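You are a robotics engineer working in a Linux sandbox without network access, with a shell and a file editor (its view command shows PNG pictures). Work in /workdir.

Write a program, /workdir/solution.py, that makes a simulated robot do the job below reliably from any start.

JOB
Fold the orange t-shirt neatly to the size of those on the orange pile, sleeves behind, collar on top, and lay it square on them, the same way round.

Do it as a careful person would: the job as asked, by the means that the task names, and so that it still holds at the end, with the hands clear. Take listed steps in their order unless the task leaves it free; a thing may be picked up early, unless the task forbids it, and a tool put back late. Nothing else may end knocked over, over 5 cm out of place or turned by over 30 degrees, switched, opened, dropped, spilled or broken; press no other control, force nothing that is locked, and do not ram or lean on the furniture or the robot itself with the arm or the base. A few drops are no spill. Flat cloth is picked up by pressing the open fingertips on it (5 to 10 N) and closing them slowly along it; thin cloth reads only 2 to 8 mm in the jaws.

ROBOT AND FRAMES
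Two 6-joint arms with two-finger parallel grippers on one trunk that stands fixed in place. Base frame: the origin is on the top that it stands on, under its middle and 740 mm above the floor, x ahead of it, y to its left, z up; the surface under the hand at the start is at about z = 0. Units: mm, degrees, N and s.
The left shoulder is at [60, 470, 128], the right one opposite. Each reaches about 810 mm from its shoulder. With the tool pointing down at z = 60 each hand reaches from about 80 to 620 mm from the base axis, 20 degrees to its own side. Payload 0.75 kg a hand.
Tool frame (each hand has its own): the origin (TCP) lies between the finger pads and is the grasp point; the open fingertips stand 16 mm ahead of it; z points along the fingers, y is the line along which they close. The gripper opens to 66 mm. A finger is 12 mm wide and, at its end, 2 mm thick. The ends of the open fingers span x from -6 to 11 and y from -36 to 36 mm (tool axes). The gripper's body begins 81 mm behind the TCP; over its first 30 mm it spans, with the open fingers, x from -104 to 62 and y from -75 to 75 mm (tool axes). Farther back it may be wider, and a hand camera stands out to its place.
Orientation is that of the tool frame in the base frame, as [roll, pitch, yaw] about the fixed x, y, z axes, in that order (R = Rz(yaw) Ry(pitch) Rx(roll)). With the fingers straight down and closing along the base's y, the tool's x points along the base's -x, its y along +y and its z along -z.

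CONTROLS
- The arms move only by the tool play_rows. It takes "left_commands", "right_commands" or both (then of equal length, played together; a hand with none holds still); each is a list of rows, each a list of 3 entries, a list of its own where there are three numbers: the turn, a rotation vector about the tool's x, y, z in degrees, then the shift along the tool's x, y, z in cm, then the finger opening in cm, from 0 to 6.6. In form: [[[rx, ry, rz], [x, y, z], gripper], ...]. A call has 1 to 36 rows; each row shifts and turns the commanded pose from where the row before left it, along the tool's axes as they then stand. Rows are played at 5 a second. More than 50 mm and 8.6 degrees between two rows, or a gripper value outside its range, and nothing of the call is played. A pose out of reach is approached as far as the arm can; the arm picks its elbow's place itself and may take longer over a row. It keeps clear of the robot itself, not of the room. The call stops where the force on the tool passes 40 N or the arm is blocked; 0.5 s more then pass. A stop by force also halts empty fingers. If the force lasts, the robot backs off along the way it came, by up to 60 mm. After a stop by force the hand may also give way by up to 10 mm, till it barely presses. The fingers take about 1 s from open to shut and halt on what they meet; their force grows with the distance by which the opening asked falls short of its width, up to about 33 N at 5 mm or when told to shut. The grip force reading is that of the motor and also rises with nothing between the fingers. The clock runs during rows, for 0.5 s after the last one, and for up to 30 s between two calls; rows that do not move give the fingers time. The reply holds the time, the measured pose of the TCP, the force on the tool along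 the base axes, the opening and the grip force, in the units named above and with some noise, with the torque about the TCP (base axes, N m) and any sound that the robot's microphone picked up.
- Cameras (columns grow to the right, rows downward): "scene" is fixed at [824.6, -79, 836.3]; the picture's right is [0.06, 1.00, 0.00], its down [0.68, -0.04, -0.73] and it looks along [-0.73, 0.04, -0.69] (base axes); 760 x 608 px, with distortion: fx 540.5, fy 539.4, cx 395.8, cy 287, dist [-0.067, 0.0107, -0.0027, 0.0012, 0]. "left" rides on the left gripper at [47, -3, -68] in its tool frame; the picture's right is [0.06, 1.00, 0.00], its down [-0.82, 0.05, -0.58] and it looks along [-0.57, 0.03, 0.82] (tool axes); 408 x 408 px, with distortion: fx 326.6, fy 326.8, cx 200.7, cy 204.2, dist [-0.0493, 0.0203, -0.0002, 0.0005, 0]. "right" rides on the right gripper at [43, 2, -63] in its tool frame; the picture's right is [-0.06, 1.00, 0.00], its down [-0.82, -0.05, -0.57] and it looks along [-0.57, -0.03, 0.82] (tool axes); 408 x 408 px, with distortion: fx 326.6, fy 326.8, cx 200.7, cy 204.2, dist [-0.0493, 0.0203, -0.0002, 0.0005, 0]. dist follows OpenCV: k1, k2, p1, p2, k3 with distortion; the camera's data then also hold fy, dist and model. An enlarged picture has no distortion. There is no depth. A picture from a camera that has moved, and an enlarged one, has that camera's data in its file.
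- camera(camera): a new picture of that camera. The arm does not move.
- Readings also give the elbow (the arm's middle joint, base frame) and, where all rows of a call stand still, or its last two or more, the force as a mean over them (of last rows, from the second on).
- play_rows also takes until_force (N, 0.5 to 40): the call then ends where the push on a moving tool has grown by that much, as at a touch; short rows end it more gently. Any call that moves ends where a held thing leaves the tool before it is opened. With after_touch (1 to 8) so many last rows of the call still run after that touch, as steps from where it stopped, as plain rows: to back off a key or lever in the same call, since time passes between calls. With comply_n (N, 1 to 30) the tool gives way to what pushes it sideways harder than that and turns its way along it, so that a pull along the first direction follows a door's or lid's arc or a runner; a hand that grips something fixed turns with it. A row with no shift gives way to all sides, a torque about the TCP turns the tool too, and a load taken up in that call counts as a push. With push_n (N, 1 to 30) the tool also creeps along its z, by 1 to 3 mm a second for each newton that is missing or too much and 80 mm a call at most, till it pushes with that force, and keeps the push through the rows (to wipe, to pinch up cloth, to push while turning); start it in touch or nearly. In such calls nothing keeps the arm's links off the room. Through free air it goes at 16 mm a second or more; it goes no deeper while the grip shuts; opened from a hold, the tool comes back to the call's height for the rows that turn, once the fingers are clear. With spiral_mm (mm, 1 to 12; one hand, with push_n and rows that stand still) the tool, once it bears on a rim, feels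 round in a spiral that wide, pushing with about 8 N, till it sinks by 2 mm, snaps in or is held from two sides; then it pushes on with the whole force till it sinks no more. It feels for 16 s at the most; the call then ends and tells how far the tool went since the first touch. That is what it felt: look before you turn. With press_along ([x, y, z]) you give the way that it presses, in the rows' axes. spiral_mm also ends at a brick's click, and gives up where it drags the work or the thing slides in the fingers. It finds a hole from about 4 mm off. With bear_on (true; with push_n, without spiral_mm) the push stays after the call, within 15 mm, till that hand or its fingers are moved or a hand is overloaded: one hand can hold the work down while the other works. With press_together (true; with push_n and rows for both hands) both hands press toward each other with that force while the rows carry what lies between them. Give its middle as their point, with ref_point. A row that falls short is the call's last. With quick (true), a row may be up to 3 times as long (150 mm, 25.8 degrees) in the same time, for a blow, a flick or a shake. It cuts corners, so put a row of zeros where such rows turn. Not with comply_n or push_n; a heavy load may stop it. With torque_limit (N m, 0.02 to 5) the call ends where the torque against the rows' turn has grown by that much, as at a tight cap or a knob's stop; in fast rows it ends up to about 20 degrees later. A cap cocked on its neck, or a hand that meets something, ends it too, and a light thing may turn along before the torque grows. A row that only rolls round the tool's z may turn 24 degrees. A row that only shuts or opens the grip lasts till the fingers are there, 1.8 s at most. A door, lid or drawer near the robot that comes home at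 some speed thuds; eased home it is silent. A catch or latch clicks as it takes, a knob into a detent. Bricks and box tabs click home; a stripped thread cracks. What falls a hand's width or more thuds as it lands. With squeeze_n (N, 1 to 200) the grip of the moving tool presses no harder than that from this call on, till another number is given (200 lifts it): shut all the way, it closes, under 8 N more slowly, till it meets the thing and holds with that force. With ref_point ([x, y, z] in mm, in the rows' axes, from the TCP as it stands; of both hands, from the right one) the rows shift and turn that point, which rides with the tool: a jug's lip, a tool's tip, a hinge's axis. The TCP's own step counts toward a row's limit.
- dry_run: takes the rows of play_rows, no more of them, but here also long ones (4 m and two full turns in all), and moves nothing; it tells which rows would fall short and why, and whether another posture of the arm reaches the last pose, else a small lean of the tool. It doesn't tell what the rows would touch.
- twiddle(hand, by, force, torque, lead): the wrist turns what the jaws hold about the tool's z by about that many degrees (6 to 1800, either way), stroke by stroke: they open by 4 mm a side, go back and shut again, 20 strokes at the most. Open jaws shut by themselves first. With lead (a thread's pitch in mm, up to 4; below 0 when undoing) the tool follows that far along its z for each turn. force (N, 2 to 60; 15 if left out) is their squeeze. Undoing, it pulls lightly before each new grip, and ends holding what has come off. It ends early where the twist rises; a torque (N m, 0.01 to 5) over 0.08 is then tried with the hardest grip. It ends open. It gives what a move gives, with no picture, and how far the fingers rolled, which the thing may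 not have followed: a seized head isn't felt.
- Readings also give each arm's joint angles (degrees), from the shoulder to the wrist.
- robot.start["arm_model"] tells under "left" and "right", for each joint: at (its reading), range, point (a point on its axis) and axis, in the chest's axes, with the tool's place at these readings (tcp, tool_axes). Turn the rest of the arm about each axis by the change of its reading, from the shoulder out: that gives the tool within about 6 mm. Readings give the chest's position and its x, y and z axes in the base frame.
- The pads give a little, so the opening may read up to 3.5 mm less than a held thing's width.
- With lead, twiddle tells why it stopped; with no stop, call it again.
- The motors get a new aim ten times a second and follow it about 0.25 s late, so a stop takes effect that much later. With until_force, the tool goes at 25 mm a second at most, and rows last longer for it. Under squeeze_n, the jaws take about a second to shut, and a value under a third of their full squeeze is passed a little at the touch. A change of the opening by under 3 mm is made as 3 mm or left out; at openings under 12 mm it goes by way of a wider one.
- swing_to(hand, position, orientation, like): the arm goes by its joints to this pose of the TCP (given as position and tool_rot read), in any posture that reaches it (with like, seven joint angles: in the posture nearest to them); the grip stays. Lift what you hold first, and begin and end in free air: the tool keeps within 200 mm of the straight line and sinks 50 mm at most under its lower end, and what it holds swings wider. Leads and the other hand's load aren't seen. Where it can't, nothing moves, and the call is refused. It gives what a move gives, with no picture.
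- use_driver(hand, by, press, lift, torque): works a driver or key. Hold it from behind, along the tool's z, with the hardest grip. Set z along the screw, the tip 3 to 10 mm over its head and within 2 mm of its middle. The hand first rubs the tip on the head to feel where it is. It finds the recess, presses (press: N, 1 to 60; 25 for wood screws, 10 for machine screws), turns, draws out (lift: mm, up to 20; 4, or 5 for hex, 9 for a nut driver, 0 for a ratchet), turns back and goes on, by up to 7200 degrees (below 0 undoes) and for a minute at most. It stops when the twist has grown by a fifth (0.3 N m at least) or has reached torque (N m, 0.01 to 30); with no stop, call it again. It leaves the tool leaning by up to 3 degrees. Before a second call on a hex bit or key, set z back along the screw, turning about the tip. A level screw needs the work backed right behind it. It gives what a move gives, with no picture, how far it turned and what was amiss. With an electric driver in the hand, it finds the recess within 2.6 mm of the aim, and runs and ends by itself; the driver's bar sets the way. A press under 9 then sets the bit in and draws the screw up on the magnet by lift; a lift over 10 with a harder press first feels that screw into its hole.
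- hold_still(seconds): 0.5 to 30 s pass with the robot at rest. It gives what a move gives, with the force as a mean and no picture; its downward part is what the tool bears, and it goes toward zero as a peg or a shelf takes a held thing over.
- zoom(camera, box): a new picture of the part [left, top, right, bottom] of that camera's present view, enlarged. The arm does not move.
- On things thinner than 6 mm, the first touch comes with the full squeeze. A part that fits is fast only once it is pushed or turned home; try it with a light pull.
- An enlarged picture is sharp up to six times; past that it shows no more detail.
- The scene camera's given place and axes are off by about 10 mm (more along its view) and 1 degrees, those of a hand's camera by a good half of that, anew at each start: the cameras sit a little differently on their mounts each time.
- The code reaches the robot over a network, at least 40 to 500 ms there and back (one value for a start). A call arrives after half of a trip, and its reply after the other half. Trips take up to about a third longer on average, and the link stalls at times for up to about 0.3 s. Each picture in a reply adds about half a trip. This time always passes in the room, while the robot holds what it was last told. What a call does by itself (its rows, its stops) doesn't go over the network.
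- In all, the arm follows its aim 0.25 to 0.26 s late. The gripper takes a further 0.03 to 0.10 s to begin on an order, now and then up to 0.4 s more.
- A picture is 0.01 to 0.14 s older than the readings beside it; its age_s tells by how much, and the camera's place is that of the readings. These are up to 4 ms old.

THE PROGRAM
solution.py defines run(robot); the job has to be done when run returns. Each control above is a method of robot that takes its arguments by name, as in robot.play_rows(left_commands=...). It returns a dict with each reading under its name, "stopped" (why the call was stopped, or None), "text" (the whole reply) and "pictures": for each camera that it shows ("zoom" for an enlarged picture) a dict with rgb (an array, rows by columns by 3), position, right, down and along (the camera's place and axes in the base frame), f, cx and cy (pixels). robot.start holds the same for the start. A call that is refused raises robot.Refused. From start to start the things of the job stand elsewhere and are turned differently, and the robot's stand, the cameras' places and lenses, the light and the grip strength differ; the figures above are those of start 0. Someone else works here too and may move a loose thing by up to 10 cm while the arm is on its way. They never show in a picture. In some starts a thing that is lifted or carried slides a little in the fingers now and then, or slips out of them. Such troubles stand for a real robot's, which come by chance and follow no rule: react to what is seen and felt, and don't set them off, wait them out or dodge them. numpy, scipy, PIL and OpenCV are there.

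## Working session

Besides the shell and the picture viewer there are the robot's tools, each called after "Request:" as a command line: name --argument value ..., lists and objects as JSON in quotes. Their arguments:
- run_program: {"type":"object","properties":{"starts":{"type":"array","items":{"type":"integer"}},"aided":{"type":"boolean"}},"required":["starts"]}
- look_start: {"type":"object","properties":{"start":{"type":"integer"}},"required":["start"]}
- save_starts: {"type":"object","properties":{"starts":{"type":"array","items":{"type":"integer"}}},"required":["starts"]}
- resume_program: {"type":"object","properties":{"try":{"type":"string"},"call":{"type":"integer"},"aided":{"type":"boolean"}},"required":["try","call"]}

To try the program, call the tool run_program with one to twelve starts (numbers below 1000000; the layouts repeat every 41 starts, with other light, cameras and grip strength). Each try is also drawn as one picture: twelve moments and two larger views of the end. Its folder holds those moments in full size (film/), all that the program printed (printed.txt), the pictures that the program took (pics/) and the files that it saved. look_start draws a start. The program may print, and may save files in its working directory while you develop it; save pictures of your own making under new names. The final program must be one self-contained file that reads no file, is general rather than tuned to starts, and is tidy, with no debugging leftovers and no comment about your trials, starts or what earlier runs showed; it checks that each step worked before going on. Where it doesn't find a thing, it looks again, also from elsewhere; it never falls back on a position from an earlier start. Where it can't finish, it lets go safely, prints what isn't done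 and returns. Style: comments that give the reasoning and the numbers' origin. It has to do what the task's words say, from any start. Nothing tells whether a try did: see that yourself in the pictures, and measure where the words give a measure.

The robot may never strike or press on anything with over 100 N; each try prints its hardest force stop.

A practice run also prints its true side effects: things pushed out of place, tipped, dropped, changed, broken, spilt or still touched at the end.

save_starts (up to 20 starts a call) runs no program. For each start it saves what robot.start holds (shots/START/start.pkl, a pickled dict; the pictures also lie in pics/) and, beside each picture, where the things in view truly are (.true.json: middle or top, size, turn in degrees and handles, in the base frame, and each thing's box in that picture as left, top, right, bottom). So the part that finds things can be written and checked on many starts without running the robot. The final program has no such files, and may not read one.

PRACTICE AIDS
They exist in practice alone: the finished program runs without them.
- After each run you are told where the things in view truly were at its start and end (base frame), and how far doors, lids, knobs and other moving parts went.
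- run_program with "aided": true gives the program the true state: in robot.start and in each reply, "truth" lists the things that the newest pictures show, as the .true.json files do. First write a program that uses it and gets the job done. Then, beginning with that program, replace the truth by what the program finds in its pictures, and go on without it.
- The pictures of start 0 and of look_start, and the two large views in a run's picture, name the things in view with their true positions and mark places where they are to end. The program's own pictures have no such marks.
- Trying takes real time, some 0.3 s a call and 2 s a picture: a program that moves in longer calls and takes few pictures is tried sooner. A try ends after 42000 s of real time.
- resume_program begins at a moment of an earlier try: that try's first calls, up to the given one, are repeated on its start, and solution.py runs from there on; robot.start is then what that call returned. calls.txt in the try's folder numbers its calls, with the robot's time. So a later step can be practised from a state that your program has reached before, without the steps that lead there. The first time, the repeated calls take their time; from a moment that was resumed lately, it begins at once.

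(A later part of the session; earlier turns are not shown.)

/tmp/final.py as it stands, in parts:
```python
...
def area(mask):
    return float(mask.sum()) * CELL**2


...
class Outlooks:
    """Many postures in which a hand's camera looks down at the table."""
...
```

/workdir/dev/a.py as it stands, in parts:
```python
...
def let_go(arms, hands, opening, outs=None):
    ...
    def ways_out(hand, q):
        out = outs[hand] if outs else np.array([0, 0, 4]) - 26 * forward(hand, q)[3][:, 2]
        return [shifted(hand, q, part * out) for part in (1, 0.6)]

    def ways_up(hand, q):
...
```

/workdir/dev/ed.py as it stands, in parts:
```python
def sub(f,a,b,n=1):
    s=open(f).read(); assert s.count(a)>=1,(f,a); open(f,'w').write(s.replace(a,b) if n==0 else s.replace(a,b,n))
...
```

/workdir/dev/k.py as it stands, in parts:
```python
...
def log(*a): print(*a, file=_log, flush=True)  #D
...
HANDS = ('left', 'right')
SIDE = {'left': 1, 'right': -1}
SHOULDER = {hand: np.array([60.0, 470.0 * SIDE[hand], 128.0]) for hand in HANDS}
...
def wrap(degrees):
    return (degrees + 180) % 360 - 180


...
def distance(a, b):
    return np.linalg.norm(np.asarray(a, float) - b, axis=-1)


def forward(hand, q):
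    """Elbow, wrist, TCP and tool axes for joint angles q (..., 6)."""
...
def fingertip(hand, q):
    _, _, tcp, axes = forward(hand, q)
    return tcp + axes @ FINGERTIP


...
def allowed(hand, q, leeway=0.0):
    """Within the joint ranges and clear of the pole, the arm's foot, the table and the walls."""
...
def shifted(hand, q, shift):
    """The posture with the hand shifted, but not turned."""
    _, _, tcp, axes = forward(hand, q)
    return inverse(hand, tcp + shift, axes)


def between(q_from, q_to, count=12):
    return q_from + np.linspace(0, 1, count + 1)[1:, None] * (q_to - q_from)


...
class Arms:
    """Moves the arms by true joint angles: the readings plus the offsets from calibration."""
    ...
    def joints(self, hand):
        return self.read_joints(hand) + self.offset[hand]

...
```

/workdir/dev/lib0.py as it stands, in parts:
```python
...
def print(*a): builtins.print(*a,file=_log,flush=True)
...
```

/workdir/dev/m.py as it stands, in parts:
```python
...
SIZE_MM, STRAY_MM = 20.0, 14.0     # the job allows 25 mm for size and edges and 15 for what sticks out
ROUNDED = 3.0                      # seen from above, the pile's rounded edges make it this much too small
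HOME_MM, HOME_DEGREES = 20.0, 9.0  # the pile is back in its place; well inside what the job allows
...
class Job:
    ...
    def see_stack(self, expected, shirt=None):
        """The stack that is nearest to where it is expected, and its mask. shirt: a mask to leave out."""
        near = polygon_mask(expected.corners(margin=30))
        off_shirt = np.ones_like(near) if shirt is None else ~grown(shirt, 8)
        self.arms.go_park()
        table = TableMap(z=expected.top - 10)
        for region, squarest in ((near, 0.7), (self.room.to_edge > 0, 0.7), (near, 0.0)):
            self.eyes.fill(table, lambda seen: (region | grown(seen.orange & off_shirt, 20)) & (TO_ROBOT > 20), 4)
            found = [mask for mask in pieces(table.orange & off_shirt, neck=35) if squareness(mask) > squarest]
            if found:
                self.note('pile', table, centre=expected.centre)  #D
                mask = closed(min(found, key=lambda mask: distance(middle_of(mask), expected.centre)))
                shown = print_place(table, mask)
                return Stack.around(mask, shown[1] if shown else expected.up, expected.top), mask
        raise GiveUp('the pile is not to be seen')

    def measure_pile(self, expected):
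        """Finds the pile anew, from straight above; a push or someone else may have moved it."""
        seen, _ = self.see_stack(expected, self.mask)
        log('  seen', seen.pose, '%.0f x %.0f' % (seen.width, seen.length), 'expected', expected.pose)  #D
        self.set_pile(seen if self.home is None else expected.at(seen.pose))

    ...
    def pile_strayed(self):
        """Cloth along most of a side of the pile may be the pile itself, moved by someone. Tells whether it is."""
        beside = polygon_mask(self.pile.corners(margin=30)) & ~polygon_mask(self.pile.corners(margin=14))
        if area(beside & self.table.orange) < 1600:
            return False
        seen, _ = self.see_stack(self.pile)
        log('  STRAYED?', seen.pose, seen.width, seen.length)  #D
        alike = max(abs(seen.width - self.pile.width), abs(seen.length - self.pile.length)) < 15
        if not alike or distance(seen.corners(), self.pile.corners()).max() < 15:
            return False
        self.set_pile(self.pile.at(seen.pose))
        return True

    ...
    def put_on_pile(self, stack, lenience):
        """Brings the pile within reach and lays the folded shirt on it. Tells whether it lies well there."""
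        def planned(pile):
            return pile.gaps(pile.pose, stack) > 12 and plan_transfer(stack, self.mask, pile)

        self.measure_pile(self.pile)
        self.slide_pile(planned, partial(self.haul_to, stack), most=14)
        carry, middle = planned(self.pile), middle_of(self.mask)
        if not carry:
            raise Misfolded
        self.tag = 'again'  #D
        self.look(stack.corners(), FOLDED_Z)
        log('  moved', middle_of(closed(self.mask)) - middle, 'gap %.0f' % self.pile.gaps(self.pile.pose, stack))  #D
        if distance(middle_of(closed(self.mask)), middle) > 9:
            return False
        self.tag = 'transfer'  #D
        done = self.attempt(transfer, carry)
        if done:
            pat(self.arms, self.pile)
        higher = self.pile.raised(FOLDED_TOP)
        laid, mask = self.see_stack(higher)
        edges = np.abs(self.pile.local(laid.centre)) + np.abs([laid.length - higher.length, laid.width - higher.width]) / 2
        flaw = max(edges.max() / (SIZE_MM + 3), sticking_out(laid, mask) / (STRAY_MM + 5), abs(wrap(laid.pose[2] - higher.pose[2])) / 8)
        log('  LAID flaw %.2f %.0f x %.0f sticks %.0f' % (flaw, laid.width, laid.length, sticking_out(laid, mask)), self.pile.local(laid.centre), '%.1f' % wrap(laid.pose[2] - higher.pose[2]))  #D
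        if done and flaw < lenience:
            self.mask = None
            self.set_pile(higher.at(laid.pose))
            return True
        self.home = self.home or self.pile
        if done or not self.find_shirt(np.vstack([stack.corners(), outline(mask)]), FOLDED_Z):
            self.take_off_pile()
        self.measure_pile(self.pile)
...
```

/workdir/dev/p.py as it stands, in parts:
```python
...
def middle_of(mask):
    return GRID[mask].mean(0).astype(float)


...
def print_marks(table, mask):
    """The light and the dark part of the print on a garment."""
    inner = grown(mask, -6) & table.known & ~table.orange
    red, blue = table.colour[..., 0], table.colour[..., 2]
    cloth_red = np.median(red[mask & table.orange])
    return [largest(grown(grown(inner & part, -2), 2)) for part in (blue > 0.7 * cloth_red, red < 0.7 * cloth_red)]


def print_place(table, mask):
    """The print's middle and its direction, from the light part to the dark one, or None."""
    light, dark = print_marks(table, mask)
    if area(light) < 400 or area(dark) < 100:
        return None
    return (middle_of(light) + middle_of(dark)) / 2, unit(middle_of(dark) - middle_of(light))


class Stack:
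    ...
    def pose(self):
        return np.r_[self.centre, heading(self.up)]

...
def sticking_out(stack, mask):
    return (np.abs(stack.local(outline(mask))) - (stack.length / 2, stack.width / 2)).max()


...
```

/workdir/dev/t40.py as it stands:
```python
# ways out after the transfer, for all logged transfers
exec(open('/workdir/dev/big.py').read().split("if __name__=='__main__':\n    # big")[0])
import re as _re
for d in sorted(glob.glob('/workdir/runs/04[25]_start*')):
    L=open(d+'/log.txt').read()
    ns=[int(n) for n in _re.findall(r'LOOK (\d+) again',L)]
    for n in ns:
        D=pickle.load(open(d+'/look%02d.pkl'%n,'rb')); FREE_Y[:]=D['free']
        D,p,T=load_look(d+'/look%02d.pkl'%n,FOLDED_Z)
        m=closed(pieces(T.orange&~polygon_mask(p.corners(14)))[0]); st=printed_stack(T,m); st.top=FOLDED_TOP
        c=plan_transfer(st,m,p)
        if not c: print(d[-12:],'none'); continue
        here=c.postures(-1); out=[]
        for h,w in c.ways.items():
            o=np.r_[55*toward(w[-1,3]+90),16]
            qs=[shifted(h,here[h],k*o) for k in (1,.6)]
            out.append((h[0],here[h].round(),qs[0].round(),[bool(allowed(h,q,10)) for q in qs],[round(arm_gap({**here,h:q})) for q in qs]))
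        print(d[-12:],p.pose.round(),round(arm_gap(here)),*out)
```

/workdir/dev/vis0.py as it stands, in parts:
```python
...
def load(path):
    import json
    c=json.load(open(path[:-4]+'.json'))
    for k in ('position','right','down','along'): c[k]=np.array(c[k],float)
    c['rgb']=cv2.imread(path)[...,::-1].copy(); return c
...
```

```bash
cd /workdir/dev; grep -n -B12 -A6 "TROUBLE" ../runs/045_start53/log.txt | cut -c1-250; echo ======; grep -n -B6 -A5 "upper arm" ../runs/045_start145/log.txt | cut -c1-300; cat u.py
```

```text
98-  push to [ 308.  -199.9 -107.4] total 10.5 lean 16.0
99-PUSH ['right'] 0.0 s
100-  play t=210.6 rows 27 sim 6.5 real 3 r tip [ 430.7 -498.3  128. ] err [1.9 0.3 3. ] F [-0.1  0.4  2.5] w 66.0/0
101-  play t=212.4 rows 6 sim 1.8 real 1 r tip [ 432.5 -497.8   26. ] err [3.7 0.6 4.1] F [ 0.2 -0.3  1.8] w 66.0/0
102-  play t=213.7 rows 3 sim 1.3 real 1 r tip [ 429.7 -498.4    0.7] err [4.7 0.8 6. ] F [2.2 0.4 8.7] w 66.0/0
103-  felt {'right': np.float64(0.7133216948550327)}
104-  play t=215.0 rows 3 sim 1.3 real 1 r tip [ 411.6 -480.4    0.8] err [ 4.6 -5.6 -3.4] F [ 7.2 -2.3 -0.8] w 66.0/0
105-  play t=216.4 rows 4 sim 1.4 real 2 r tip [ 359.9 -456.1    3.9] err [ 3.1 -4.2 -1.4] F [ 6.3 -2.5 -2.5] w 66.0/0
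106-  play t=218.0 rows 4 sim 1.6 real 2 r tip [ 316.9 -425.5    2.9] err [ 2.9 -4.  -1.1] F [ 6.4 -1.1 -2.1] w 66.0/0
107-  play t=219.5 rows 4 sim 1.5 real 2 r tip [ 281.7 -387.9    3. ] err [ 3.2 -4.7 -0.4] F [ 4.7 -0.5 -1.6] w 66.0/0
108-  play t=220.9 rows 4 sim 1.4 real 2 r tip [ 257.9 -342.5    2.3] err [ 6.2 -4.2 -0.4] F [ 4.7 -0.9 -1.2] w 66.0/0
109-  play t=222.6 rows 4 sim 1.7 real 2 r tip [ 243.4 -312.5    2.8] err [ 10.2 -22.5   0.3] F [-3.5  0.1  1.2] w 66.0/0
110:TROUBLE stopped in row 4 (right hand): the force on the tool passed its limit at 48 N (the readings are from after the stop); the commanded pose is now the measured one []
111-BLOCKED stopped in row 4 (right hand): the force on the tool passed its limit at 48 N (the readings are from after the stop); the commanded pose is now the measured one
112-  play t=223.4 rows 1 sim 0.8 real 1 r tip [ 243.2 -312.4    2.8] err [-0.2  0.1  0. ] F [-2.8 -0.7  0.9] w 66.0/0
113-  play t=225.1 rows 5 sim 1.7 real 1 r tip [ 237.8 -320.4   90. ] err [-3.5 -1.6 -7. ] F [ 0.4  0.6 -4.4] w 66.0/0
114-  play t=228.6 rows 14 sim 3.5 real 2 r tip [ 297.9 -419.8  265.8] err [-2.   0.2 -4.1] F [-4.7  0.8 -3.2] w 66.0/0
115-  play t=231.9 rows 13 sim 3.3 real 2 r tip [ 282.5 -177.7  483.3] err [ 0.8 -4.2 -1.3] F [-4.  -3.8 -8.1] w 66.0/0
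116-  play t=232.7 rows 1 sim 0.8 real 1 r tip [ 281.9 -176.2  484.3] err [ 0.4 -2.8 -0.3] F [-4.6 -4.2 -9.2] w 66.0/0
======
33-  play t=87.6 rows 36 sim 8.9 real 5 l tip [372.5 247.5 297.3] err [-1.8  1.3 -3.2] F [-3.7  4.4 -4.4] w 65.9/0
34-  play t=90.7 rows 11 sim 3.1 real 2 l tip [269.9  25.  320.9] err [-2.3 -0.5 -7.4] F [-0.9 10.  -5.1] w 65.9/0
35-  play t=91.8 rows 1 sim 1.1 real 1 l tip [270.1  24.8 321.3] err [-2.1 -0.7 -7. ] F [-0.7  8.6 -3.9] w 65.9/0
36-  play t=95.0 rows 8 sim 3.2 real 2 l tip [278.3 264.3 414.4] err [-1.8 -4.1  0.1] F [ 0.8 -2.8  5.6] w 65.9/0
37-  play t=96.1 rows 1 sim 1.1 real 1 l tip [277.5 263.9 413.5] err [-2.5 -4.4 -0.8] F [ 1.4 -4.1  5.5] w 65.9/0
38-  play t=99.3 rows 7 sim 3.2 real 1 l tip [265.6 208.7 207.5] err [15.   4.  12.4] F [-1.   0.9 -3. ] w 65.9/0
39:TROUBLE stopped in row 7 (left hand): the arm was blocked (upper arm on something outside); the commanded pose is now the measured one []
40-  play t=105.1 rows 24 sim 5.8 real 3 l tip [299.6 417.2 272.1] err [-0.4 -2.6  2.1] F [-4.  1. -4.] w 65.9/0
41-  play t=110.1 rows 20 sim 5.0 real 3 r tip [ 291.7 -296.7  225.5] err [-0.9  0.9  0.6] F [ 5.  -0.4  0.1] w 65.9/0
42-  play t=111.2 rows 1 sim 1.1 real 1 r tip [ 292.  -296.9  225.7] err [-0.6  0.6  0.7] F [3.4 1.  1.2] w 65.9/0
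43-  play t=113.5 rows 4 sim 2.3 real 1 r tip [ 285.5 -416.7  348.4] err [-3.6  1.9 -1.9] F [-3.6  2.6 -3.3] w 65.9/0
44-  play t=114.7 rows 1 sim 1.2 real 1 r tip [ 284.9 -417.9  349.3] err [-4.2  0.8 -0.9] F [-2.5  2.1 -4.8] w 65.9/0


# ---------------------------------------------------------------------------
# Sliding the pile
# ---------------------------------------------------------------------------
# The pile may lie where the shirt has to be spread, or where only one arm reaches. So it is slid
# aside, or within reach of both, and back to its place in the end. Pushed by two open fingertips
# it moves like a car: straight on or in a bend, but hardly sideways.

PUSH_Z = 1.5         # any higher, and the fingertips would slip in between the shirts
PUSH_RUN = 32.0      # they come down this far behind the pile
PUSH_LEANS = (16.0, 24.0, 32.0)  # the least lean keeps the tips down best; more keeps the hand off the top shirt
EDGE_DROP = 8.0      # the pile's rounded edge, over which the hand then stands, is this much lower than its top
SPIN_RADIUS = 105.0  # how far from its middle the pile bears on the table, on average
HOPELESS = 36.0      # in pushes, the cost of a pose that leads nowhere
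# A lattice of poses: x, y and heading.
LATTICE_FROM, LATTICE_STEP, LATTICE_SHAPE = np.array([-120.0, -700.0, 0.0]), np.array([20.0, 20.0, 10.0]), (42, 71, 36)
LATTICE = LATTICE_FROM + LATTICE_STEP * np.moveaxis(np.indices(LATTICE_SHAPE), 0, -1)


def lattice_cells(poses):
    cells = np.rint((poses - LATTICE_FROM) / LATTICE_STEP).astype(np.int32)
    return np.ravel_multi_index(tuple(np.moveaxis(cells, -1, 0)), LATTICE_SHAPE, mode=('clip', 'clip', 'wrap'))


def lattice_value(values, poses):
    cells = np.moveaxis((poses - LATTICE_FROM) / LATTICE_STEP, -1, 0)
    return ndimage.map_coordinates(values.reshape(LATTICE_SHAPE), cells, order=1, mode='grid-wrap')


def composed(poses, local):
    """Poses (..., n, 3) given in the axes of other poses (..., 3), in the table's axes."""
    return np.concatenate([placed(local[..., :2], poses[..., :2], directions_of(poses[..., 2])),
                           poses[..., None, 2:] + local[..., 2:]], -1)


@cache
def push_reach(hand, top):
    """Whether the hand can push a pile of this height, at each pose of the lattice."""
    good = np.zeros(LATTICE_SHAPE, bool)
    for flip, lean in product((1, -1), PUSH_LEANS):
        ahead, _, high = tool_axes(90 * (1 - flip), flip * lean) @ (HAND_BALLS[BODY, :3] - FINGERTIP).T
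        if (np.hypot(np.minimum(ahead, 0), np.maximum(high - top, 0)) > HAND_BALLS[BODY, 3] + TOUCH_GAP).all():
            axes = tool_axes(LATTICE[0, 0, :, 2] + 90 * (1 - flip), flip * lean)
            good |= reaches(hand, lifted(LATTICE[..., :2], PUSH_Z), axes, 36)
    return good.ravel()


class Pushes:
    """A set of pushes on the pile's four sides, in its own axes."""

    def __init__(self, pile, lengths, swings, slants, count):
        """swings: how far it turns. slants: its course off the side's normal; at more than
        about 10 degrees the fingertips would slip along the cloth."""
        face, length, swing, slant = (part.reshape(-1, 1) for part in np.meshgrid([0, 90, 180, 270], lengths, swings, slants))
        depth, breadth = np.where(face % 180 == 0, [[[pile.length]], [[pile.width]]], [[[pile.width]], [[pile.length]]]) / 2
        # To turn the pile, the force has to pass its middle on the outside of the bend.
        aside = -SPIN_RADIUS**2 * np.radians(swing) / length - depth * np.tan(np.radians(slant))
        most = breadth - FULLY_OPEN / 2 - 18
        parts = np.r_[0, np.linspace(0, 1, count)]
        chords = length * parts * np.sinc(swing * parts / 360)
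        ways = np.dstack([chords[..., None] * directions_of(face + slant + swing * parts / 2), swing * parts])
        contacts = np.dstack(np.broadcast_arrays(-depth - PUSH_RUN * (np.arange(count + 1) == 0), np.clip(aside, -most, most), 0))
        fingers = composed(ways + face[..., None] * (0, 0, 1), contacts[:, :, None])[:, :, 0]
        good = (np.abs(aside) < most + 15)[:, 0]
        self.ways, self.fingers = ways[good, 2:], fingers[good]
        self.costs = (1 + length / 600 + (slant / 10)**2 + 0.3 * (aside / 70)**2)[good, 0]
        # A long push misses by about a step of the lattice.
        self.doubts = np.minimum(length / 300 + np.abs(swing) / 120, 1)[good, 0]


class Haul:
    """How many pushes it takes from every pose of the pile to a goal, misses included."""

    def __init__(self, room, pile, shirt, goal_costs):
        """shirt: a box to keep clear of, or None. goal_costs rates poses; inf where they are no goal."""
        self.shirt, self.goal_costs, self.visited = shirt, goal_costs, []
        to_shirt = signed_distance(polygon_mask(shirt.corners())) if shirt else np.full(TO_ROBOT.shape, 999.0)
        # On a short table the pile may stand out over the far edge a little.
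        to_far = room.far_edge - GRID[..., 0]
        clearance = np.minimum.reduce([TO_ROBOT, room.to_ends + 15, to_far + np.clip(590 - room.far_edge, 0, 85)])
        gaps = np.ravel([map_value(clearance, placed(pile.rim(), part[..., :2], directions_of(part[..., 2]))).min(-1)
                         for part in LATTICE])
        if shirt:
            gaps = np.minimum(gaps, pile.gaps(LATTICE, shirt).ravel() - 8)
        on_table = (room.far_edge - LATTICE[..., 0] > 55).ravel()
        self.risks = np.where((gaps > -16) & on_table, (np.maximum(25 - gaps, 0) / 22)**2, np.inf)
        free = map_value(np.minimum.reduce([TO_ROBOT - 25, room.to_ends + 15, to_far - 15, to_shirt - 25]), LATTICE[..., :2]) > 0
        self.pushable = [free.ravel() & push_reach(hand, pile.top - EDGE_DROP) for hand in HANDS]

        pushes = Pushes(pile, [20, 40, 70, 110, 160, 220], [0, 10, -10, 20, -20, 40, -40, 60, -60], [0], 5)
        states = np.nonzero(np.isfinite(self.risks))[0]
        poses = LATTICE.reshape(-1, 3)
        moves = []
        for chunk in np.array_split(states, 1 + len(states) // 200):
            costs, ends = self._outcomes(poses[chunk], pushes)
            moves.append((chunk, np.float32(costs), np.int32(lattice_cells(ends))))
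        goals = goal_costs(poses[states])
        self.further, values = np.full((2, len(self.risks)), HOPELESS, np.float32)
        for _ in range(24):
            values[states] = np.minimum(goals, self.further[states])
            self.blurred = ndimage.gaussian_filter(values.reshape(LATTICE_SHAPE), (0.8, 0.8, 0.5), mode='wrap').ravel()
            at_risk = self.blurred - values
            for chunk, costs, ends in moves:
                self.further[chunk] = (costs + values[ends] + pushes.doubts * at_risk[ends]).min(1, initial=HOPELESS)

    def _outcomes(self, poses, pushes):
        """For each of the poses and each push: its cost, and the pose after it."""
        ways = composed(poses[:, None], pushes.ways)
        fingers = lattice_cells(composed(poses[:, None], pushes.fingers))
        possible = np.any([pushable[fingers].all(-1) for pushable in self.pushable], 0)
        return np.where(possible, pushes.costs + self.risks[lattice_cells(ways)].max(-1), np.inf), ways[:, :, -1]

    def remaining(self, poses):
        return lattice_value(self.blurred, poses)

    def next_push(self, pile):
        """The Carry of the best push from here, with the pose that it should lead to; or None."""
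        pushes = Pushes(pile, np.arange(16.0, 235, 12), np.arange(-60.0, 61, 4), [0, 5, -5], 11)
        (costs,), (ends,) = self._outcomes(pile.pose[None], pushes)
        # The lattice may promise more than the arms can do; they must not go to and fro for that.
        self.visited.append(pile.pose)
        again = sum((distance(ends[:, :2], pose[:2]) < 35) & (np.abs(wrap(ends[:, 2] - pose[2])) < 10) for pose in self.visited)
        values = np.minimum(self.goal_costs(ends), lattice_value(self.further, ends) + 1.5 * again)
        totals = costs + values + pushes.doubts * np.maximum(self.remaining(ends) - values, 0)

        def build(n):
            poses = composed(pile.pose, pushes.fingers[n])
            # The fingers are to touch the pile, the rest of the hand is not.
            boxes = [(pile.raised(-EDGE_DROP), 2, BODY)] + [(self.shirt,)] * bool(self.shirt)
            for lean in PUSH_LEANS:
                way = np.c_[lifted(poses[:, :2], 0.0), poses[:, 2], np.full(len(poses), lean)]
                if carry := easiest(Carry({hand: way}, FULLY_OPEN, 20.0, (0,), level=True, give=9.0, hover_z=125.0, boxes=boxes)
                                    for hand in HANDS):
                    carry.leads_to = ends[n]
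                    log('  push to', ends[n], 'total %.1f' % totals[n], 'lean', lean)  #D
                    return carry
            return None

        traits = pushes.fingers[:, (0, -1)].reshape(-1, 6) / 25
        return first_possible(np.where(totals < HOPELESS - 6, 8 * totals, np.inf), build, traits, tries=60)


def push(arms, carry):
    (hand, path), = carry.paths.items()
    hover(arms, carry)
    felt = feel_table(arms, carry.postures(1))
    count = np.clip(distance(*carry.ways[hand][[2, -1], :2]) // 45, 1, 5)
    stretches = [[1, 2], *np.array_split(np.arange(3, len(path)), int(count))]
    glide(arms, [[carry.postures(number) for number in stretch] for stretch in stretches],
          {hand: felt[hand] + PUSH_Z}, carry.pace, most=(32, 9))
    let_go(arms, [hand], FULLY_OPEN, {hand: np.r_[-24 * toward(carry.ways[hand][-1, 3]), 12]})
```

```bash
cd /workdir/dev; cat y.py; grep -l "something outside" ../runs/*/log.txt; grep -h "something outside" ../runs/*/log.txt | cut -c1-140 | sed 's/row [0-9]*//' | sort | uniq -c; ls ../runs/045_start145/pics | head -30
```

```text
# ---------------------------------------------------------------------------
# Looking
# ---------------------------------------------------------------------------

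class Outlooks:
    """Many postures in which a hand's camera looks down at the table."""

    def __init__(self, hand, arms, picture):
        tcp, axes = arms.read_pose(hand)
        view = View(picture, hand, {})
        mount, mount_axes = (view.position - tcp) @ axes, axes.T @ view.axes
        x, y, z, bearing, slant, roll = np.random.default_rng(0).uniform(
            (40, -200, 270, 0, 0, 0), (680, 480, 600, 360, 42, 360), (24000, 6)).T
        places = np.c_[x, SIDE[hand] * y, z]
        camera_axes = turn(2, bearing) @ turn(1, 180 - slant) @ turn(2, roll)
        tool = camera_axes @ mount_axes.T
        q = inverse(hand, places - tool @ mount, tool)
        good = np.nonzero((q[:, 2] > 34) & (q[:, 4] > 22) & (np.abs(q[:, 3]) < 85) & (np.abs(q[:, 5]) < 150))[0]
        good = good[allowed(hand, q[good]) & (fingertip(hand, q[good])[:, 2] > 180)]
        self.joints, self.places, self.axes = q[good], places[good], camera_axes[good]

    def quality(self, points):
        """How well each posture shows each point: 0 where hidden, up to 1 from straight above."""
        rays = points - self.places[:, None]
        x, y, depth = np.moveaxis(rays @ self.axes, -1, 0)
        x, y = x / np.maximum(depth, 1), y / np.maximum(depth, 1)
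        # The picture spans 0.62 focal lengths to each side; the rest is left for the pose's errors.
        shown = (np.maximum(np.abs(x), np.abs(y)) < 0.56) & ~behind_fingers(1.15 * x, y + 0.04)
        return shown * (-unit(rays)[..., 2])**2


class Eyes:
    def __init__(self, robot, arms):
        self.robot, self.arms = robot, arms
        self.errors = {camera: np.zeros(12) for camera in CAMERAS}
        self.outlooks = {hand: Outlooks(hand, arms, robot.start['pictures'][hand]) for hand in HANDS}

    def take(self, camera):
        readings = {hand: self.arms.read_joints(hand) for hand in HANDS}
        return View(self.robot.camera(camera=camera)['pictures'][camera], camera, readings).correct(self.errors)

    def take_from(self, hand, q):
        """A picture from this posture, or None if the arm cannot get there."""
        if self.arms.route(hand, q) is None:
            self.arms.go_park(other(hand))
        with suppress(Blocked):
            if self.arms.travel(hand, q):
                # The picture is up to 0.14 s older than the camera's place, so the arm has to be at rest.
                self.arms.play([({hand: q}, None, ROW_MM)])
                return self.take(hand)
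        return None

    def ranked_outlooks(self, points):
        """(score, hand, posture), best first; a short way there counts a little."""
        points = points[::1 + len(points) // 120]
        found = []
        for hand in HANDS:
            outlooks = self.outlooks[hand]
            shown = outlooks.quality(points).mean(1)
            scores = shown * (1 - np.abs(outlooks.joints - self.arms.aim(hand)).max(1) / 1500)
            found += [(scores[i], hand, outlooks.joints[i]) for i in np.argsort(-scores)[:6] if shown[i] > 0]
        return sorted(found, key=lambda entry: -entry[0])

    def view_of(self, points):
        """A new picture that shows as much of these points as one picture can, or None."""
        for _, hand, q in self.ranked_outlooks(points):
            if view := self.take_from(hand, q):
                return view
        return None

    def fill(self, table, wanted, most):
        """Adds views to the map until the cells that wanted(table) asks for are seen well."""
        for _ in range(most):
            missing = grown(wanted(table) & ~table.well_seen, -4)
            if area(missing) < 200:
                break
            view = self.view_of(lifted(GRID[missing], table.z))
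            if view is None:
                break
            table.add(view)
            if area(missing & table.well_seen) < 0.1 * area(missing):
                break
        return table

    def varied_views(self, hand, centres, count, seed):
        """Views of the cloth from postures as unlike each other as can be, which tells the errors apart."""
        outlooks = self.outlooks[hand]
        ring = np.array([70 * toward(angle) for angle in range(0, 360, 45)])
        shown = [(outlooks.quality(lifted(centre + ring, FEATURE_Z)) > 0.45).all(1)
                 & (distance(outlooks.places, lifted(centre, FEATURE_Z)) < 520) for centre in centres]
        candidates = outlooks.joints[np.any(shown, 0)]
        if not len(candidates):
            return []
        scaled = candidates / (candidates.std(0) + 5)
        chosen = [seed % len(candidates)]
        while len(chosen) < count:
            chosen.append(int(np.argmax(distance(scaled[:, None], scaled[chosen]).min(1))))
        views = []
        while chosen:
            nearest = min(chosen, key=lambda i: np.abs(candidates[i] - self.arms.aim(hand)).max())
            chosen.remove(nearest)
            views.append(self.take_from(hand, candidates[nearest]))
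        self.arms.go_park(hand)
        return [view for view in views if view]


def other(hand):
    return HANDS[hand == 'left']
../runs/045_start145/log.txt
      1 TROUBLE stopped in  (left hand): the arm was blocked (upper arm on something outside); the commanded pose is now the measured one []
000_left.json
000_left.png
000_right.json
000_right.png
000_scene.json
000_scene.png
003_scene.json
003_scene.png
007_right.json
007_right.png
011_left.json
011_left.png
014_right.json
014_right.png
018_left.json
018_left.png
022_left.json
022_left.png
026_right.json
026_right.png
030_left.json
030_left.png
033_right.json
033_right.png
038_left.json
038_left.png
042_left.json
042_left.png
046_left.json
046_left.png
```

View /workdir/runs/045_start145/film.png

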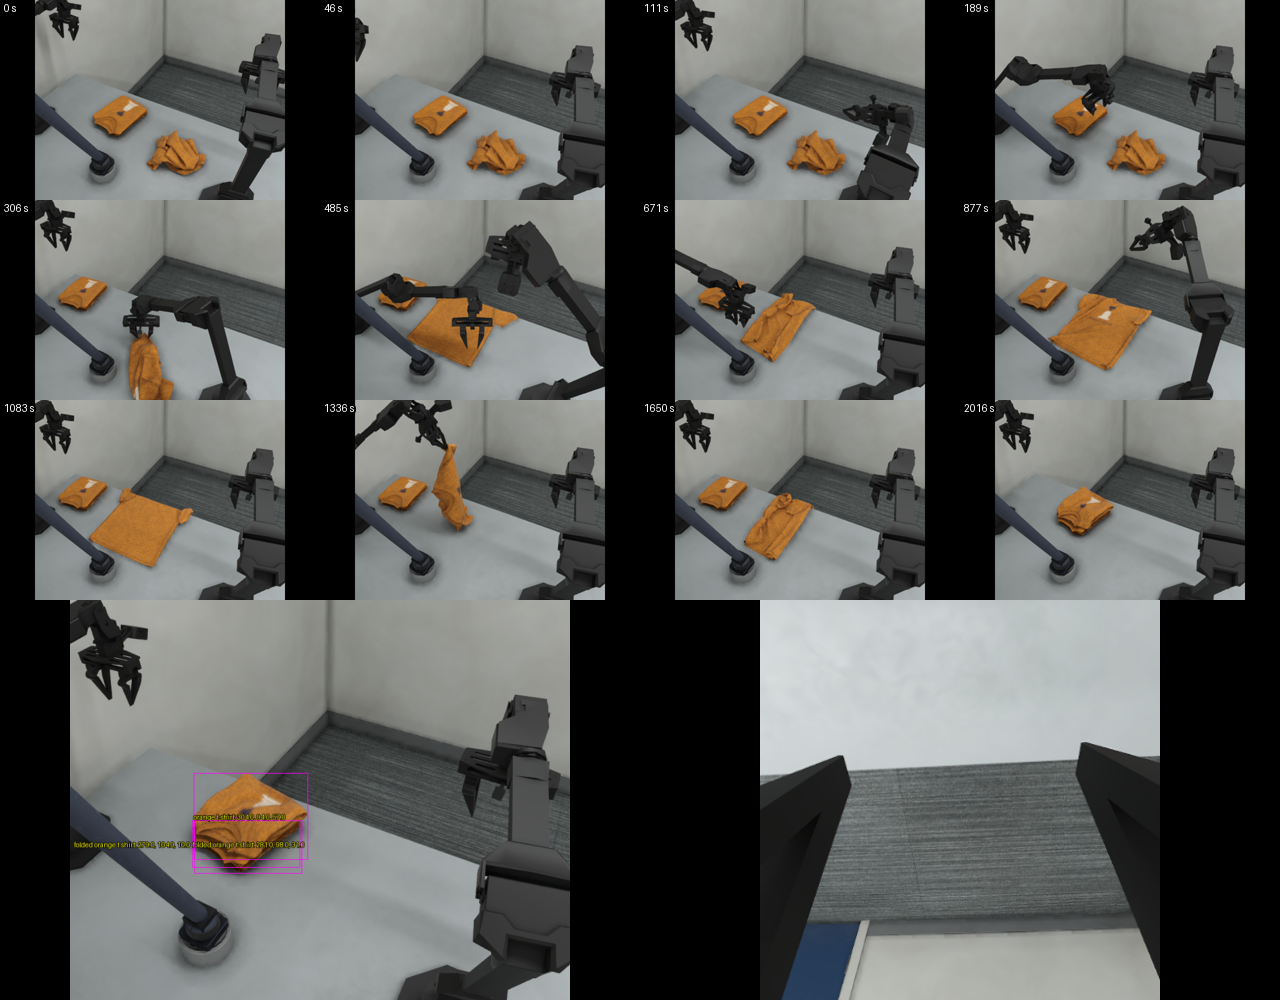

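```bash
cd /workdir/dev; cat > t42.py <<'EOF'
exec(open('/workdir/dev/big.py').read().split("if __name__=='__main__':\n    # big")[0])
import json
class F: start=pickle.load(open('/workdir/shots/22/start.pkl','rb'))
arms=Arms(F); o=Outlooks('left',arms,F.start['pictures']['left'])
t=fingertip('left',o.joints); i=np.argsort(distance(t,[250.6,204.7,195.1]))[:4]
for k in i: print(t[k],o.joints[k],forward('left',o.joints[k])[0])
el=forward('left',o.joints)[0]; print(len(el),np.percentile(el[:,1],[50,80,90,95,99,100]),np.percentile(el[:,0],[0,1,5,10]))
# elbow places in all stored views
ys=[]
for f in glob.glob('/workdir/runs/045_start*/look*.pkl')[::3]:
    D=pickle.load(open(f,'rb'))
    for v in D['views']:
        for h in HANDS: ys.append(SIDE[h]*forward(h,v['readings'][h])[0][1])
print(np.percentile(ys,[50,90,99,100]))
EOF
OMP_NUM_THREADS=1 python t42.py; cat ../runs/045_start145/printed.txt; grep -n "TROUBLE" ../runs/045_start145/log.txt | cut -c1-300
```

```text
[249.4 204.1 194.6] [-65.1 -35.2 139.7  31.1  31.4 103.8] [  7.7 582.7 407.5]
[253.3 212.2 202.4] [-55.4   5.7  86.9   2.9 105.2  70.6] [110.4 396.9 420.7]
[260.7 204.1 187.2] [-61.8  12.4  83.8  14.1 108.5  35.5] [117.9 362.2 408.4]
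[240.5 214.5 191.5] [-48.    4.9  91.   -9.6 103.4 -48. ] [116.6 407.  421.9]
4146 [446.8 483.7 511.3 537.8 568.7 583.5] [-100.7  -59.1  -13.7   17.9]
[470.1 482.7 534.6 547.6]
39:TROUBLE stopped in row 7 (left hand): the arm was blocked (upper arm on something outside); the commanded pose is now the measured one []
212:TROUBLE out of reach ['row 2 (row 2: joint 2 at its end (1 is at the shoulder); short by 8.0 mm and 3.0 degrees)']
```

```bash
cd /workdir/dev; cat > e27.py <<'EOF'
from ed import *
sub('k.py','''def between(q_from, q_to, count=12):''','''def swung(hand, q, shift):
    """The posture with the fingertips shifted and the wrist's joints as they are, so that the hand turns a little."""
    goal = fingertip(hand, q) + shift
    return np.r_[least_squares(lambda arm: fingertip(hand, np.r_[arm, q[3:]]) - goal, q[:3]).x, q[3:]]


def between(q_from, q_to, count=12):''',1)
sub('a.py','''        return [shifted(hand, q, part * out) for part in (1, 0.6)]
''','''        return [move(hand, q, part * out) for part in (1, 0.6) for move in (shifted, swung)]
''',1)
sub('y.py','''        good = good[allowed(hand, q[good]) & (fingertip(hand, q[good])[:, 2] > 180)]
''','''        # No look is worth an elbow that swings out toward a wall.
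        elbow_out = SIDE[hand] * (forward(hand, q[good])[0] - SHOULDER[hand])[:, 1]
        good = good[allowed(hand, q[good]) & (fingertip(hand, q[good])[:, 2] > 180) & (elbow_out < 35)]
''',1)
sub('p.py','''def print_place(table, mask):''','''def print_area(table, mask):
    return sum(area(mark) for mark in print_marks(table, mask))


def print_place(table, mask):''',1)
sub('m.py','''"""The stack that is nearest to where it is expected, and its mask. shirt: a mask to leave out."""''',
 '''"""The stack that is nearest to where it is expected, its map and its mask. shirt: a mask to leave out."""''',1)
sub('m.py','''expected.up, expected.top), mask
''','''expected.up, expected.top), table, mask
''',1)
sub('m.py','''seen, _ = self.see_stack(expected, self.mask)''','''seen = self.see_stack(expected, self.mask)[0]''',1)
sub('m.py','''seen, _ = self.see_stack(self.pile)''','''seen = self.see_stack(self.pile)[0]''',1)
sub('m.py','''laid, mask = self.see_stack(higher)''','''laid, table, mask = self.see_stack(higher)''',1)
sub('m.py','''        flaw = max(edges.max() / (SIZE_MM + 3), sticking_out(laid, mask) / (STRAY_MM + 5), abs(wrap(laid.pose[2] - higher.pose[2])) / 8)
''','''        hidden = 1 - print_area(table, mask) / whole_print
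        flaw = max(edges.max() / (SIZE_MM + ROUNDED), sticking_out(laid, mask) / STRAY_MM,
                   abs(wrap(laid.pose[2] - higher.pose[2])) / ASKEW, hidden / PLEATED)
        log('  hidden %.2f' % hidden)  #D
''',1)
sub('m.py','''        carry, middle = planned(self.pile), middle_of(self.mask)
''','''        carry, middle, whole_print = planned(self.pile), middle_of(self.mask), print_area(self.table, self.mask)
''',1)
sub('m.py','''ROUNDED = 3.0  ''','''ASKEW = 8.0                        # degrees at which the shirt's corners are SIZE_MM off the pile's
PLEATED = 0.33                     # with this much of the print hidden there is a pleat; two looks differ by half of it
ROUNDED = 3.0  ''',1)
EOF
PYTHONPATH=. python e27.py; sed -i 's/qs=\[shifted(h,here\[h\],k\*o) for k in (1,.6)\]/qs=[swung(h,here[h],o),shifted(h,here[h],o)]; print("   turn",h,np.degrees(Rotation.from_matrix(forward(h,qs[0])[3].T@forward(h,here[h])[3]).as_rotvec()).round(1),distance(fingertip(h,qs[0]),fingertip(h,qs[1])).round(2))/' t40.py; OMP_NUM_THREADS=1 python t40.py 2>&1 | sed 's/array//g; s/\.,/,/g; s/  */ /g' | grep -B2 "False"; cat ed.py
```

```text
 turn right [-1.3 7.9 -2.5] 0.0
 turn left [ 4.7 -0.1 -0.5] 0.0
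/042_start66 [ 394. -237. -153.] 67 ('r', ([ 4, 25, 101, 49, 86, -42.]), ([ -4, 23, 100, 49, 86, -42.]), [True, True], [123, 123]) ('l', ([ -67, 50, 54, 11, 21, -103.]), ([ -68, 38, 71, 11, 21, -103.]), [True, False], [122, 123])
--
 turn right [-1.2 7.5 -2.4] 0.0
 turn left [ 3.7 -0.3 -1. ] 0.0
/042_start88 [ 394. -201. -148.] 64 ('r', ([ 9, 28, 95, 49, 87, -40.]), ([ 2, 26, 95, 49, 87, -40.]), [True, True], [120, 120]) ('l', ([ -68, 44, 67, 29, 17, -124.]), ([ -69, 33, 82, 29, 17, -124.]), [True, False], [119, 120])
--
 turn right [-0.9 8. -3.1] 0.0
 turn left [4.7 0. 0.2] 0.0
/045_start53 [ 396. -234. -157.] 62 ('r', ([ 4, 23, 105, 51, 82, -41.]), ([ -5, 20, 106, 51, 82, -41.]), [True, True], [118, 118]) ('l', ([-65, 50, 55, -4, 20, -85.]), ([-65, 38, 72, -4, 20, -85.]), [True, False], [117, 118])
 turn right [-0.6 7.6 -3.4] 0.0
 turn left [3.6 0.2 0.9] 0.0
/045_start60 [ 400. -200. -157.] 66 ('r', ([ 8, 24, 103, 53, 80, -39.]), ([ -0, 21, 105, 53, 80, -39.]), [True, True], [122, 122]) ('l', ([-61, 43, 68, -35, 17, -53.]), ([-61, 32, 83, -35, 17, -53.]), [True, False], [121, 122])
--
 turn right [-1. 7.2 -2.5] 0.0
 turn left [ 4.1 -0.1 -0.3] 0.0
/045_start80 [ 418. -204. -151.] 63 ('r', ([ 8, 30, 92, 50, 86, -38.]), ([ 1, 28, 92, 50, 86, -38.]), [True, True], [119, 119]) ('l', ([ -64, 46, 63, 9, 16, -100.]), ([ -64, 35, 78, 9, 16, -100.]), [True, False], [118, 119])
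--
 turn right [-3.7 0.3 -1. ] 0.0
 turn left [0.6 9.2 4.3] 0.0
/045_start96 [364. 231. 165.] 81 ('r', ([65, 44, 67, 30, 17, 55.]), ([64, 33, 82, 30, 17, 55.]), [True, False], [136, 137]) ('l', ([ -2, 14, 119, -56, 75, 43.]), ([ 8, 10, 122, -56, 75, 43.]), [True, True], [137, 137])
def sub(f,a,b,n=1):
    s=open(f).read(); assert s.count(a)>=1,(f,a); open(f,'w').write(s.replace(a,b) if n==0 else s.replace(a,b,n))
def span(f,a,b,new):
    s=open(f).read(); i=s.index(a); j=s.index(b,i) if b else len(s); open(f,'w').write(s[:i]+new+s[j:])
```

```bash
cd /workdir/dev; cat v.py c.py
```

```text
# ---------------------------------------------------------------------------
# Pictures and the map of the table
# ---------------------------------------------------------------------------

CELL = 2.0                     # mm a map cell
MAP_X, MAP_Y = (-200.0, 780.0), (-720.0, 720.0)
CLOTH_Z = 3.0                  # height of cloth that lies flat
# What the left of the open fingers may hide in a hand's picture, in focal lengths from its middle.
FINGER_SHADOW = np.array([[-0.7, -0.19], [-0.35, -0.32], [-0.26, -0.2], [-0.26, 0.0], [-0.44, 0.7], [-0.7, 0.7]])


def plane_grid(x_range, y_range, cell):
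    return np.stack(np.meshgrid(np.arange(*x_range, cell), np.arange(*y_range, cell), indexing='ij'), -1)


GRID = plane_grid(MAP_X, MAP_Y, CELL).astype(np.float32)


def lifted(points, z):
    points = np.asarray(points)
    return np.concatenate([points, np.full(points.shape[:-1] + (1,), z, points.dtype)], -1)


def map_value(image, points):
    """A map's values at points of the table, interpolated."""
    cells = (np.asarray(points, float) - (MAP_X[0], MAP_Y[0])) / CELL
    return ndimage.map_coordinates(image, np.moveaxis(cells, -1, 0), order=1, mode='nearest', output=float)


def disc(mm):
    size = 2 * int(round(mm / CELL)) + 1
    return cv2.getStructuringElement(cv2.MORPH_ELLIPSE, (size, size))


def grown(mask, mm):
    change = cv2.dilate if mm > 0 else cv2.erode
    return change(mask.astype(np.uint8), disc(abs(mm))) > 0


def signed_distance(mask):
    """Distance in mm to the mask's outline, below 0 inside."""
    inside, outside = (cv2.distanceTransform(m.astype(np.uint8), cv2.DIST_L2, 5) for m in (mask, ~mask))
    return CELL * np.where(mask, 0.5 - inside, outside - 0.5)


def polygon_mask(corners):
    cells = (np.asarray(corners) - (MAP_X[0], MAP_Y[0])) / CELL
    mask = np.zeros(GRID.shape[:2], np.uint8)
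    return cv2.fillPoly(mask, [np.round(16 * cells[:, ::-1]).astype(np.int32)], 1, shift=4) > 0


def outline(mask):
    """The points of a mask's outline, in order."""
    contours, _ = cv2.findContours(mask.astype(np.uint8), cv2.RETR_EXTERNAL, cv2.CHAIN_APPROX_NONE)
    cells = max(contours, key=len)[:, 0]
    return GRID[cells[:, 1], cells[:, 0]].astype(float)


def area(mask):
    return float(mask.sum()) * CELL**2


def is_orange(rgb):
    """By the ratios of the colours, so that neither light nor shade matters. Overexposed, it turns yellow."""
    red, green, blue = np.moveaxis(cv2.GaussianBlur(rgb, (0, 0), 0.8).astype(np.float32), -1, 0)
    return (red - blue > 0.25 * (red + blue) + 5) & (green > 0.4 * red) & (green < np.where(red > 235, 256, 0.88 * red))


def behind_fingers(x, y):
    """Whether the open fingers may hide the direction (x, y, 1) of a hand's camera."""
    edge = np.interp(y, FINGER_SHADOW[1:5, 1], FINGER_SHADOW[1:5, 0])
    top = np.interp(-np.abs(x), FINGER_SHADOW[:2, 0], FINGER_SHADOW[:2, 1])
    return (-np.abs(x) < edge) & (y > top)


class View:
    """A picture with its camera's place, which calibration may correct."""

    def __init__(self, picture, camera, readings):
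        self.rgb, self.camera, self.readings = picture['rgb'], camera, readings
        self.focal = np.array([picture['f'], picture.get('fy', picture['f'])])
        self.middle = np.array([picture['cx'], picture['cy']])
        self.bend = np.array(picture.get('dist', np.zeros(5)), float)
        self.given_position = np.array(picture['position'], float)
        self.given_axes = np.array([picture['right'], picture['down'], picture['along']], float).T
        self.position, self.axes = self.given_position, self.given_axes
        self.joints = dict(readings)

    def corrected(self, errors):
        """The camera's place for its errors: six joint offsets, a turn and a shift on the mount."""
        slip = Rotation.from_rotvec(errors[6:9], degrees=True).as_matrix()
        if self.camera not in HANDS:
            return self.given_position + self.given_axes @ errors[9:], self.given_axes @ slip
        _, _, tcp, axes = forward(self.camera, self.readings[self.camera] + np.array([np.zeros(6), errors[:6]]))
        change = axes[1] @ axes[0].T
        position = tcp[1] + change @ (self.given_position + self.given_axes @ errors[9:] - tcp[0])
        return position, change @ self.given_axes @ slip

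    def correct(self, errors):
        self.position, self.axes = self.corrected(errors[self.camera])
        self.joints = {hand: self.readings[hand] + errors[hand][:6] for hand in HANDS}
        return self

    def pixels(self, points):
        """Where points of the room show; far off the picture for those that cannot show."""
        local = (points - self.position.astype(points.dtype)) @ self.axes.astype(points.dtype)
        depth = np.maximum(local[..., 2], 1)
        x, y = local[..., 0] / depth, local[..., 1] / depth
        k1, k2, p1, p2 = map(float, self.bend[:4])
        r2 = np.minimum(x * x + y * y, 4)
        scale = 1 + k1 * r2 + k2 * r2 * r2
        bent = np.stack([x * scale + 2 * p1 * x * y + p2 * (r2 + 2 * x * x),
                         y * scale + p1 * (r2 + 2 * y * y) + 2 * p2 * x * y], -1)
        return np.where((r2 < 1.5)[..., None], bent * self.focal + self.middle, -1e4).astype(np.float32)

    def sample(self, image, points):
        at = self.pixels(points)
        return cv2.remap(image, at[..., 0], at[..., 1], cv2.INTER_LINEAR)

    def unhidden(self):
        """1 for the pixels that the robot does not cover, else 0."""
        rows, columns = self.rgb.shape[:2]
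        clear = np.zeros((rows, columns), np.uint8)
        clear[2:-2, 2:-2] = 1
        if self.camera in HANDS:
            x, y = np.moveaxis((plane_grid((0, columns), (0, rows), 1) - self.middle) / self.focal, -1, 0)
            clear[behind_fingers(x, y).T] = 0
        parts = [([0, 0, z], POLE_RADIUS - 6) for z in range(90, 560, 12)]
        parts += [([0, 0, z], POLE_FOOT_RADIUS - 8) for z in (30, 60)] + [([0, 0, 620], POLE_HEAD[1])]
        for hand in HANDS:
            elbow = forward(hand, self.joints[hand])[0]
            parts += [(point, ARM_BALL) for point in between(SHOULDER[hand], elbow)]
            parts += [(SHOULDER[hand] - [0, 0, down], 70) for down in (0, 70)]
            if hand != self.camera:
                parts += zip(balls(hand, self.joints[hand]), BALL_RADII + 8)
                parts.append((fingertip(hand, self.joints[hand]), 42))
        for centre, radius in parts:
            centre = np.array(centre, float)
            depth = (centre - self.position) @ self.axes[:, 2]
            at = self.pixels(centre)
            if depth > radius and at[0] > -1e3:
                cv2.circle(clear, (int(at[0]), int(at[1])), int(self.focal[0] * radius / depth), 0, -1)
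        return clear


class TableMap:
    """The views laid onto a level plane and averaged; steep and near views count most."""

    def __init__(self, views=(), z=CLOTH_Z, pile=None):
        self.z, self.pile, self.views = z, pile, []
        self.weight = np.zeros(GRID.shape[:2], np.float32)
        self.sums = np.zeros(GRID.shape[:2] + (4,), np.float32)
        for view in views:
            self.add(view)

    def add(self, view):
        points = lifted(GRID, self.z)
        clear = view.unhidden()
        if self.pile is not None:
            box = view.pixels(self.pile.box(margin=3))
            if box.min() > -1e3:
                cv2.fillConvexPoly(clear, cv2.convexHull(box.astype(np.int32)), 0)
        reach = distance(points, view.position).astype(np.float32)
        weight = (view.sample(clear.astype(np.float32), points) > 0.99) * (
            (view.position[2] - self.z) / reach)**8 * (400 / reach)**2
        layers = np.dstack([view.rgb, is_orange(view.rgb)]).astype(np.float32)
        self.weight += weight
        self.sums += weight[..., None] * view.sample(layers, points)
        self.views.append(view)

    @property
    def known(self):
        return self.weight > 0.01

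    @property
    def well_seen(self):
        """Seen from less than about 40 degrees off the vertical."""
        return self.weight > 0.06

    @property
    def colour(self):
        return self.sums[..., :3] / np.maximum(self.weight, 1e-9)[..., None]

    @property
    def orange(self):
        return self.known & (self.sums[..., 3] > 0.5 * self.weight)

    def far_edge(self):
        """The x at which the light table top ends, at the dark floor or at a dark back rail;
        where neither shows, it goes on as far as the arms reach."""
        grey = np.where(self.known & ~grown(self.orange, 25), self.colour.mean(-1), np.nan)
        grey = grey[:, np.abs(GRID[0, :, 1]) < 340]
        step = int(16 / CELL)
        ratios = grey[step:] / grey[:-step]
        seen = np.isfinite(ratios).sum(1)
        drops = ((ratios < 0.82).sum(1) > 0.5 * seen) & (seen > 30) & (GRID[step:, 0, 0] > 160)
        return float(GRID[step:, 0, 0][drops][0]) if drops.any() else 700.0


# ---------------------------------------------------------------------------
# Calibration: the joint readings are off by some degrees, the cameras sit loosely on their mounts
# ---------------------------------------------------------------------------

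CAMERAS = HANDS + ('scene',)
# How large the errors are likely to be: joint offsets and turn on the mount in degrees,
# shift on the mount in mm (most along the view).
ERROR_SIZES = {'left': np.array([1.5, 0.5, 0.5, 3, 1.5, 2.5, 0.4, 0.4, 0.4, 3, 3, 8]),
               'scene': np.array([0, 0, 0, 0, 0, 0, 0.7, 0.7, 0.7, 6, 6, 14])}
ERROR_SIZES['right'] = ERROR_SIZES['left']
FEATURE_Z, FEATURE_CELL = 35.0, 0.8  # about the height of the heap and the pile


def cloth_features(view, centre):
    """Spots of the cloth's mottle and creases round centre: rough place, ray (camera axes), look."""
    points = lifted(plane_grid((-170, 170), (-170, 170), FEATURE_CELL) + centre, FEATURE_Z)
    # Seen as from above, the same spot looks alike from any side.
    image = view.sample(view.rgb, points)
    cloth = cv2.morphologyEx(is_orange(image).astype(np.uint8), cv2.MORPH_CLOSE, np.ones((41, 41)))
    cloth &= cv2.erode(view.sample(view.unhidden(), points), np.ones((21, 21)))
    if cloth.sum() < 5000:
        return None
    grey = cv2.cvtColor(image, cv2.COLOR_RGB2GRAY)
    sift = cv2.SIFT_create(contrastThreshold=0.008)
    spots = list({spot.pt: spot for spot in sift.detect(grey, cloth) if spot.size > 3.5}.values())
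    if len(spots) < 8:
        return None
    for spot in spots:
        spot.angle = 0
    spots, looks = sift.compute(grey, spots)
    places = lifted(points[0, 0, :2] + FEATURE_CELL * np.array([spot.pt[::-1] for spot in spots]), FEATURE_Z)
    return places, unit(places - view.position) @ view.axes, np.sqrt(looks / looks.sum(1, keepdims=True))


def matched_rays(views, centres):
    """Pairs of rays to the same spot: the two views' numbers and the two rays."""
    pairs = []
    for centre in centres:
        features = [(i, found) for i, view in enumerate(views) if (found := cloth_features(view, centre))]
        for n, (i, (places_i, rays_i, looks_i)) in enumerate(features):
            for j, (places_j, rays_j, looks_j) in features[:n]:
                unlike = 2 - 2 * looks_i @ looks_j.T
                unlike[distance(places_i[:, None], places_j) > 80] = 9
                best, ranked = unlike.argmin(1), np.sort(unlike, 1)
                sure = np.nonzero((ranked[:, 0] < np.minimum(0.55 * ranked[:, 1], 0.25))
                                  & (unlike.argmin(0)[best] == np.arange(len(best))))[0]
                if len(sure) >= 6:
                    pairs += [(i, j, rays_i[k], rays_j[best[k]]) for k in sure[::1 + len(sure) // 50]]
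    return [np.array(column) for column in zip(*pairs)]


def ray_gaps(poses, first, second, rays_first, rays_second):
    """By how many mm each pair of rays misses, and where it comes closest."""
    positions, axes = (np.array(part) for part in zip(*poses))
    a = np.einsum('nij,nj->ni', axes[first], rays_first)
    b = np.einsum('nij,nj->ni', axes[second], rays_second)
    across, base = np.cross(a, b), positions[second] - positions[first]
    sine = np.linalg.norm(across, axis=1) + 1e-6
    along = (np.cross(base, b) * across).sum(1) / sine**2
    return (base * across).sum(1) / sine, positions[first] + along[:, None] * a


def fit_errors(views, pairs):
    """The cameras' errors that make the rays meet, and the gaps that remain."""
    def unpack(sizes):
        return {camera: ERROR_SIZES[camera] * part for camera, part in zip(CAMERAS, sizes.reshape(3, 12))}

    def gaps(sizes):
        errors = unpack(sizes)
        return ray_gaps([view.corrected(errors[view.camera]) for view in views], *pairs)[0]

    def misfit(sizes, tolerance):
        # False matches must not pull, so large gaps count less and less.
        gap = gaps(sizes) / tolerance
        return np.r_[0.5 * tolerance * np.sign(gap) * np.sqrt(np.log1p(gap**2)), sizes]

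    sizes = np.zeros(36)
    for tolerance in (10, 3, 1):
        sizes = least_squares(misfit, sizes, args=(tolerance,), max_nfev=12).x
    return unpack(sizes), np.abs(gaps(sizes))
```

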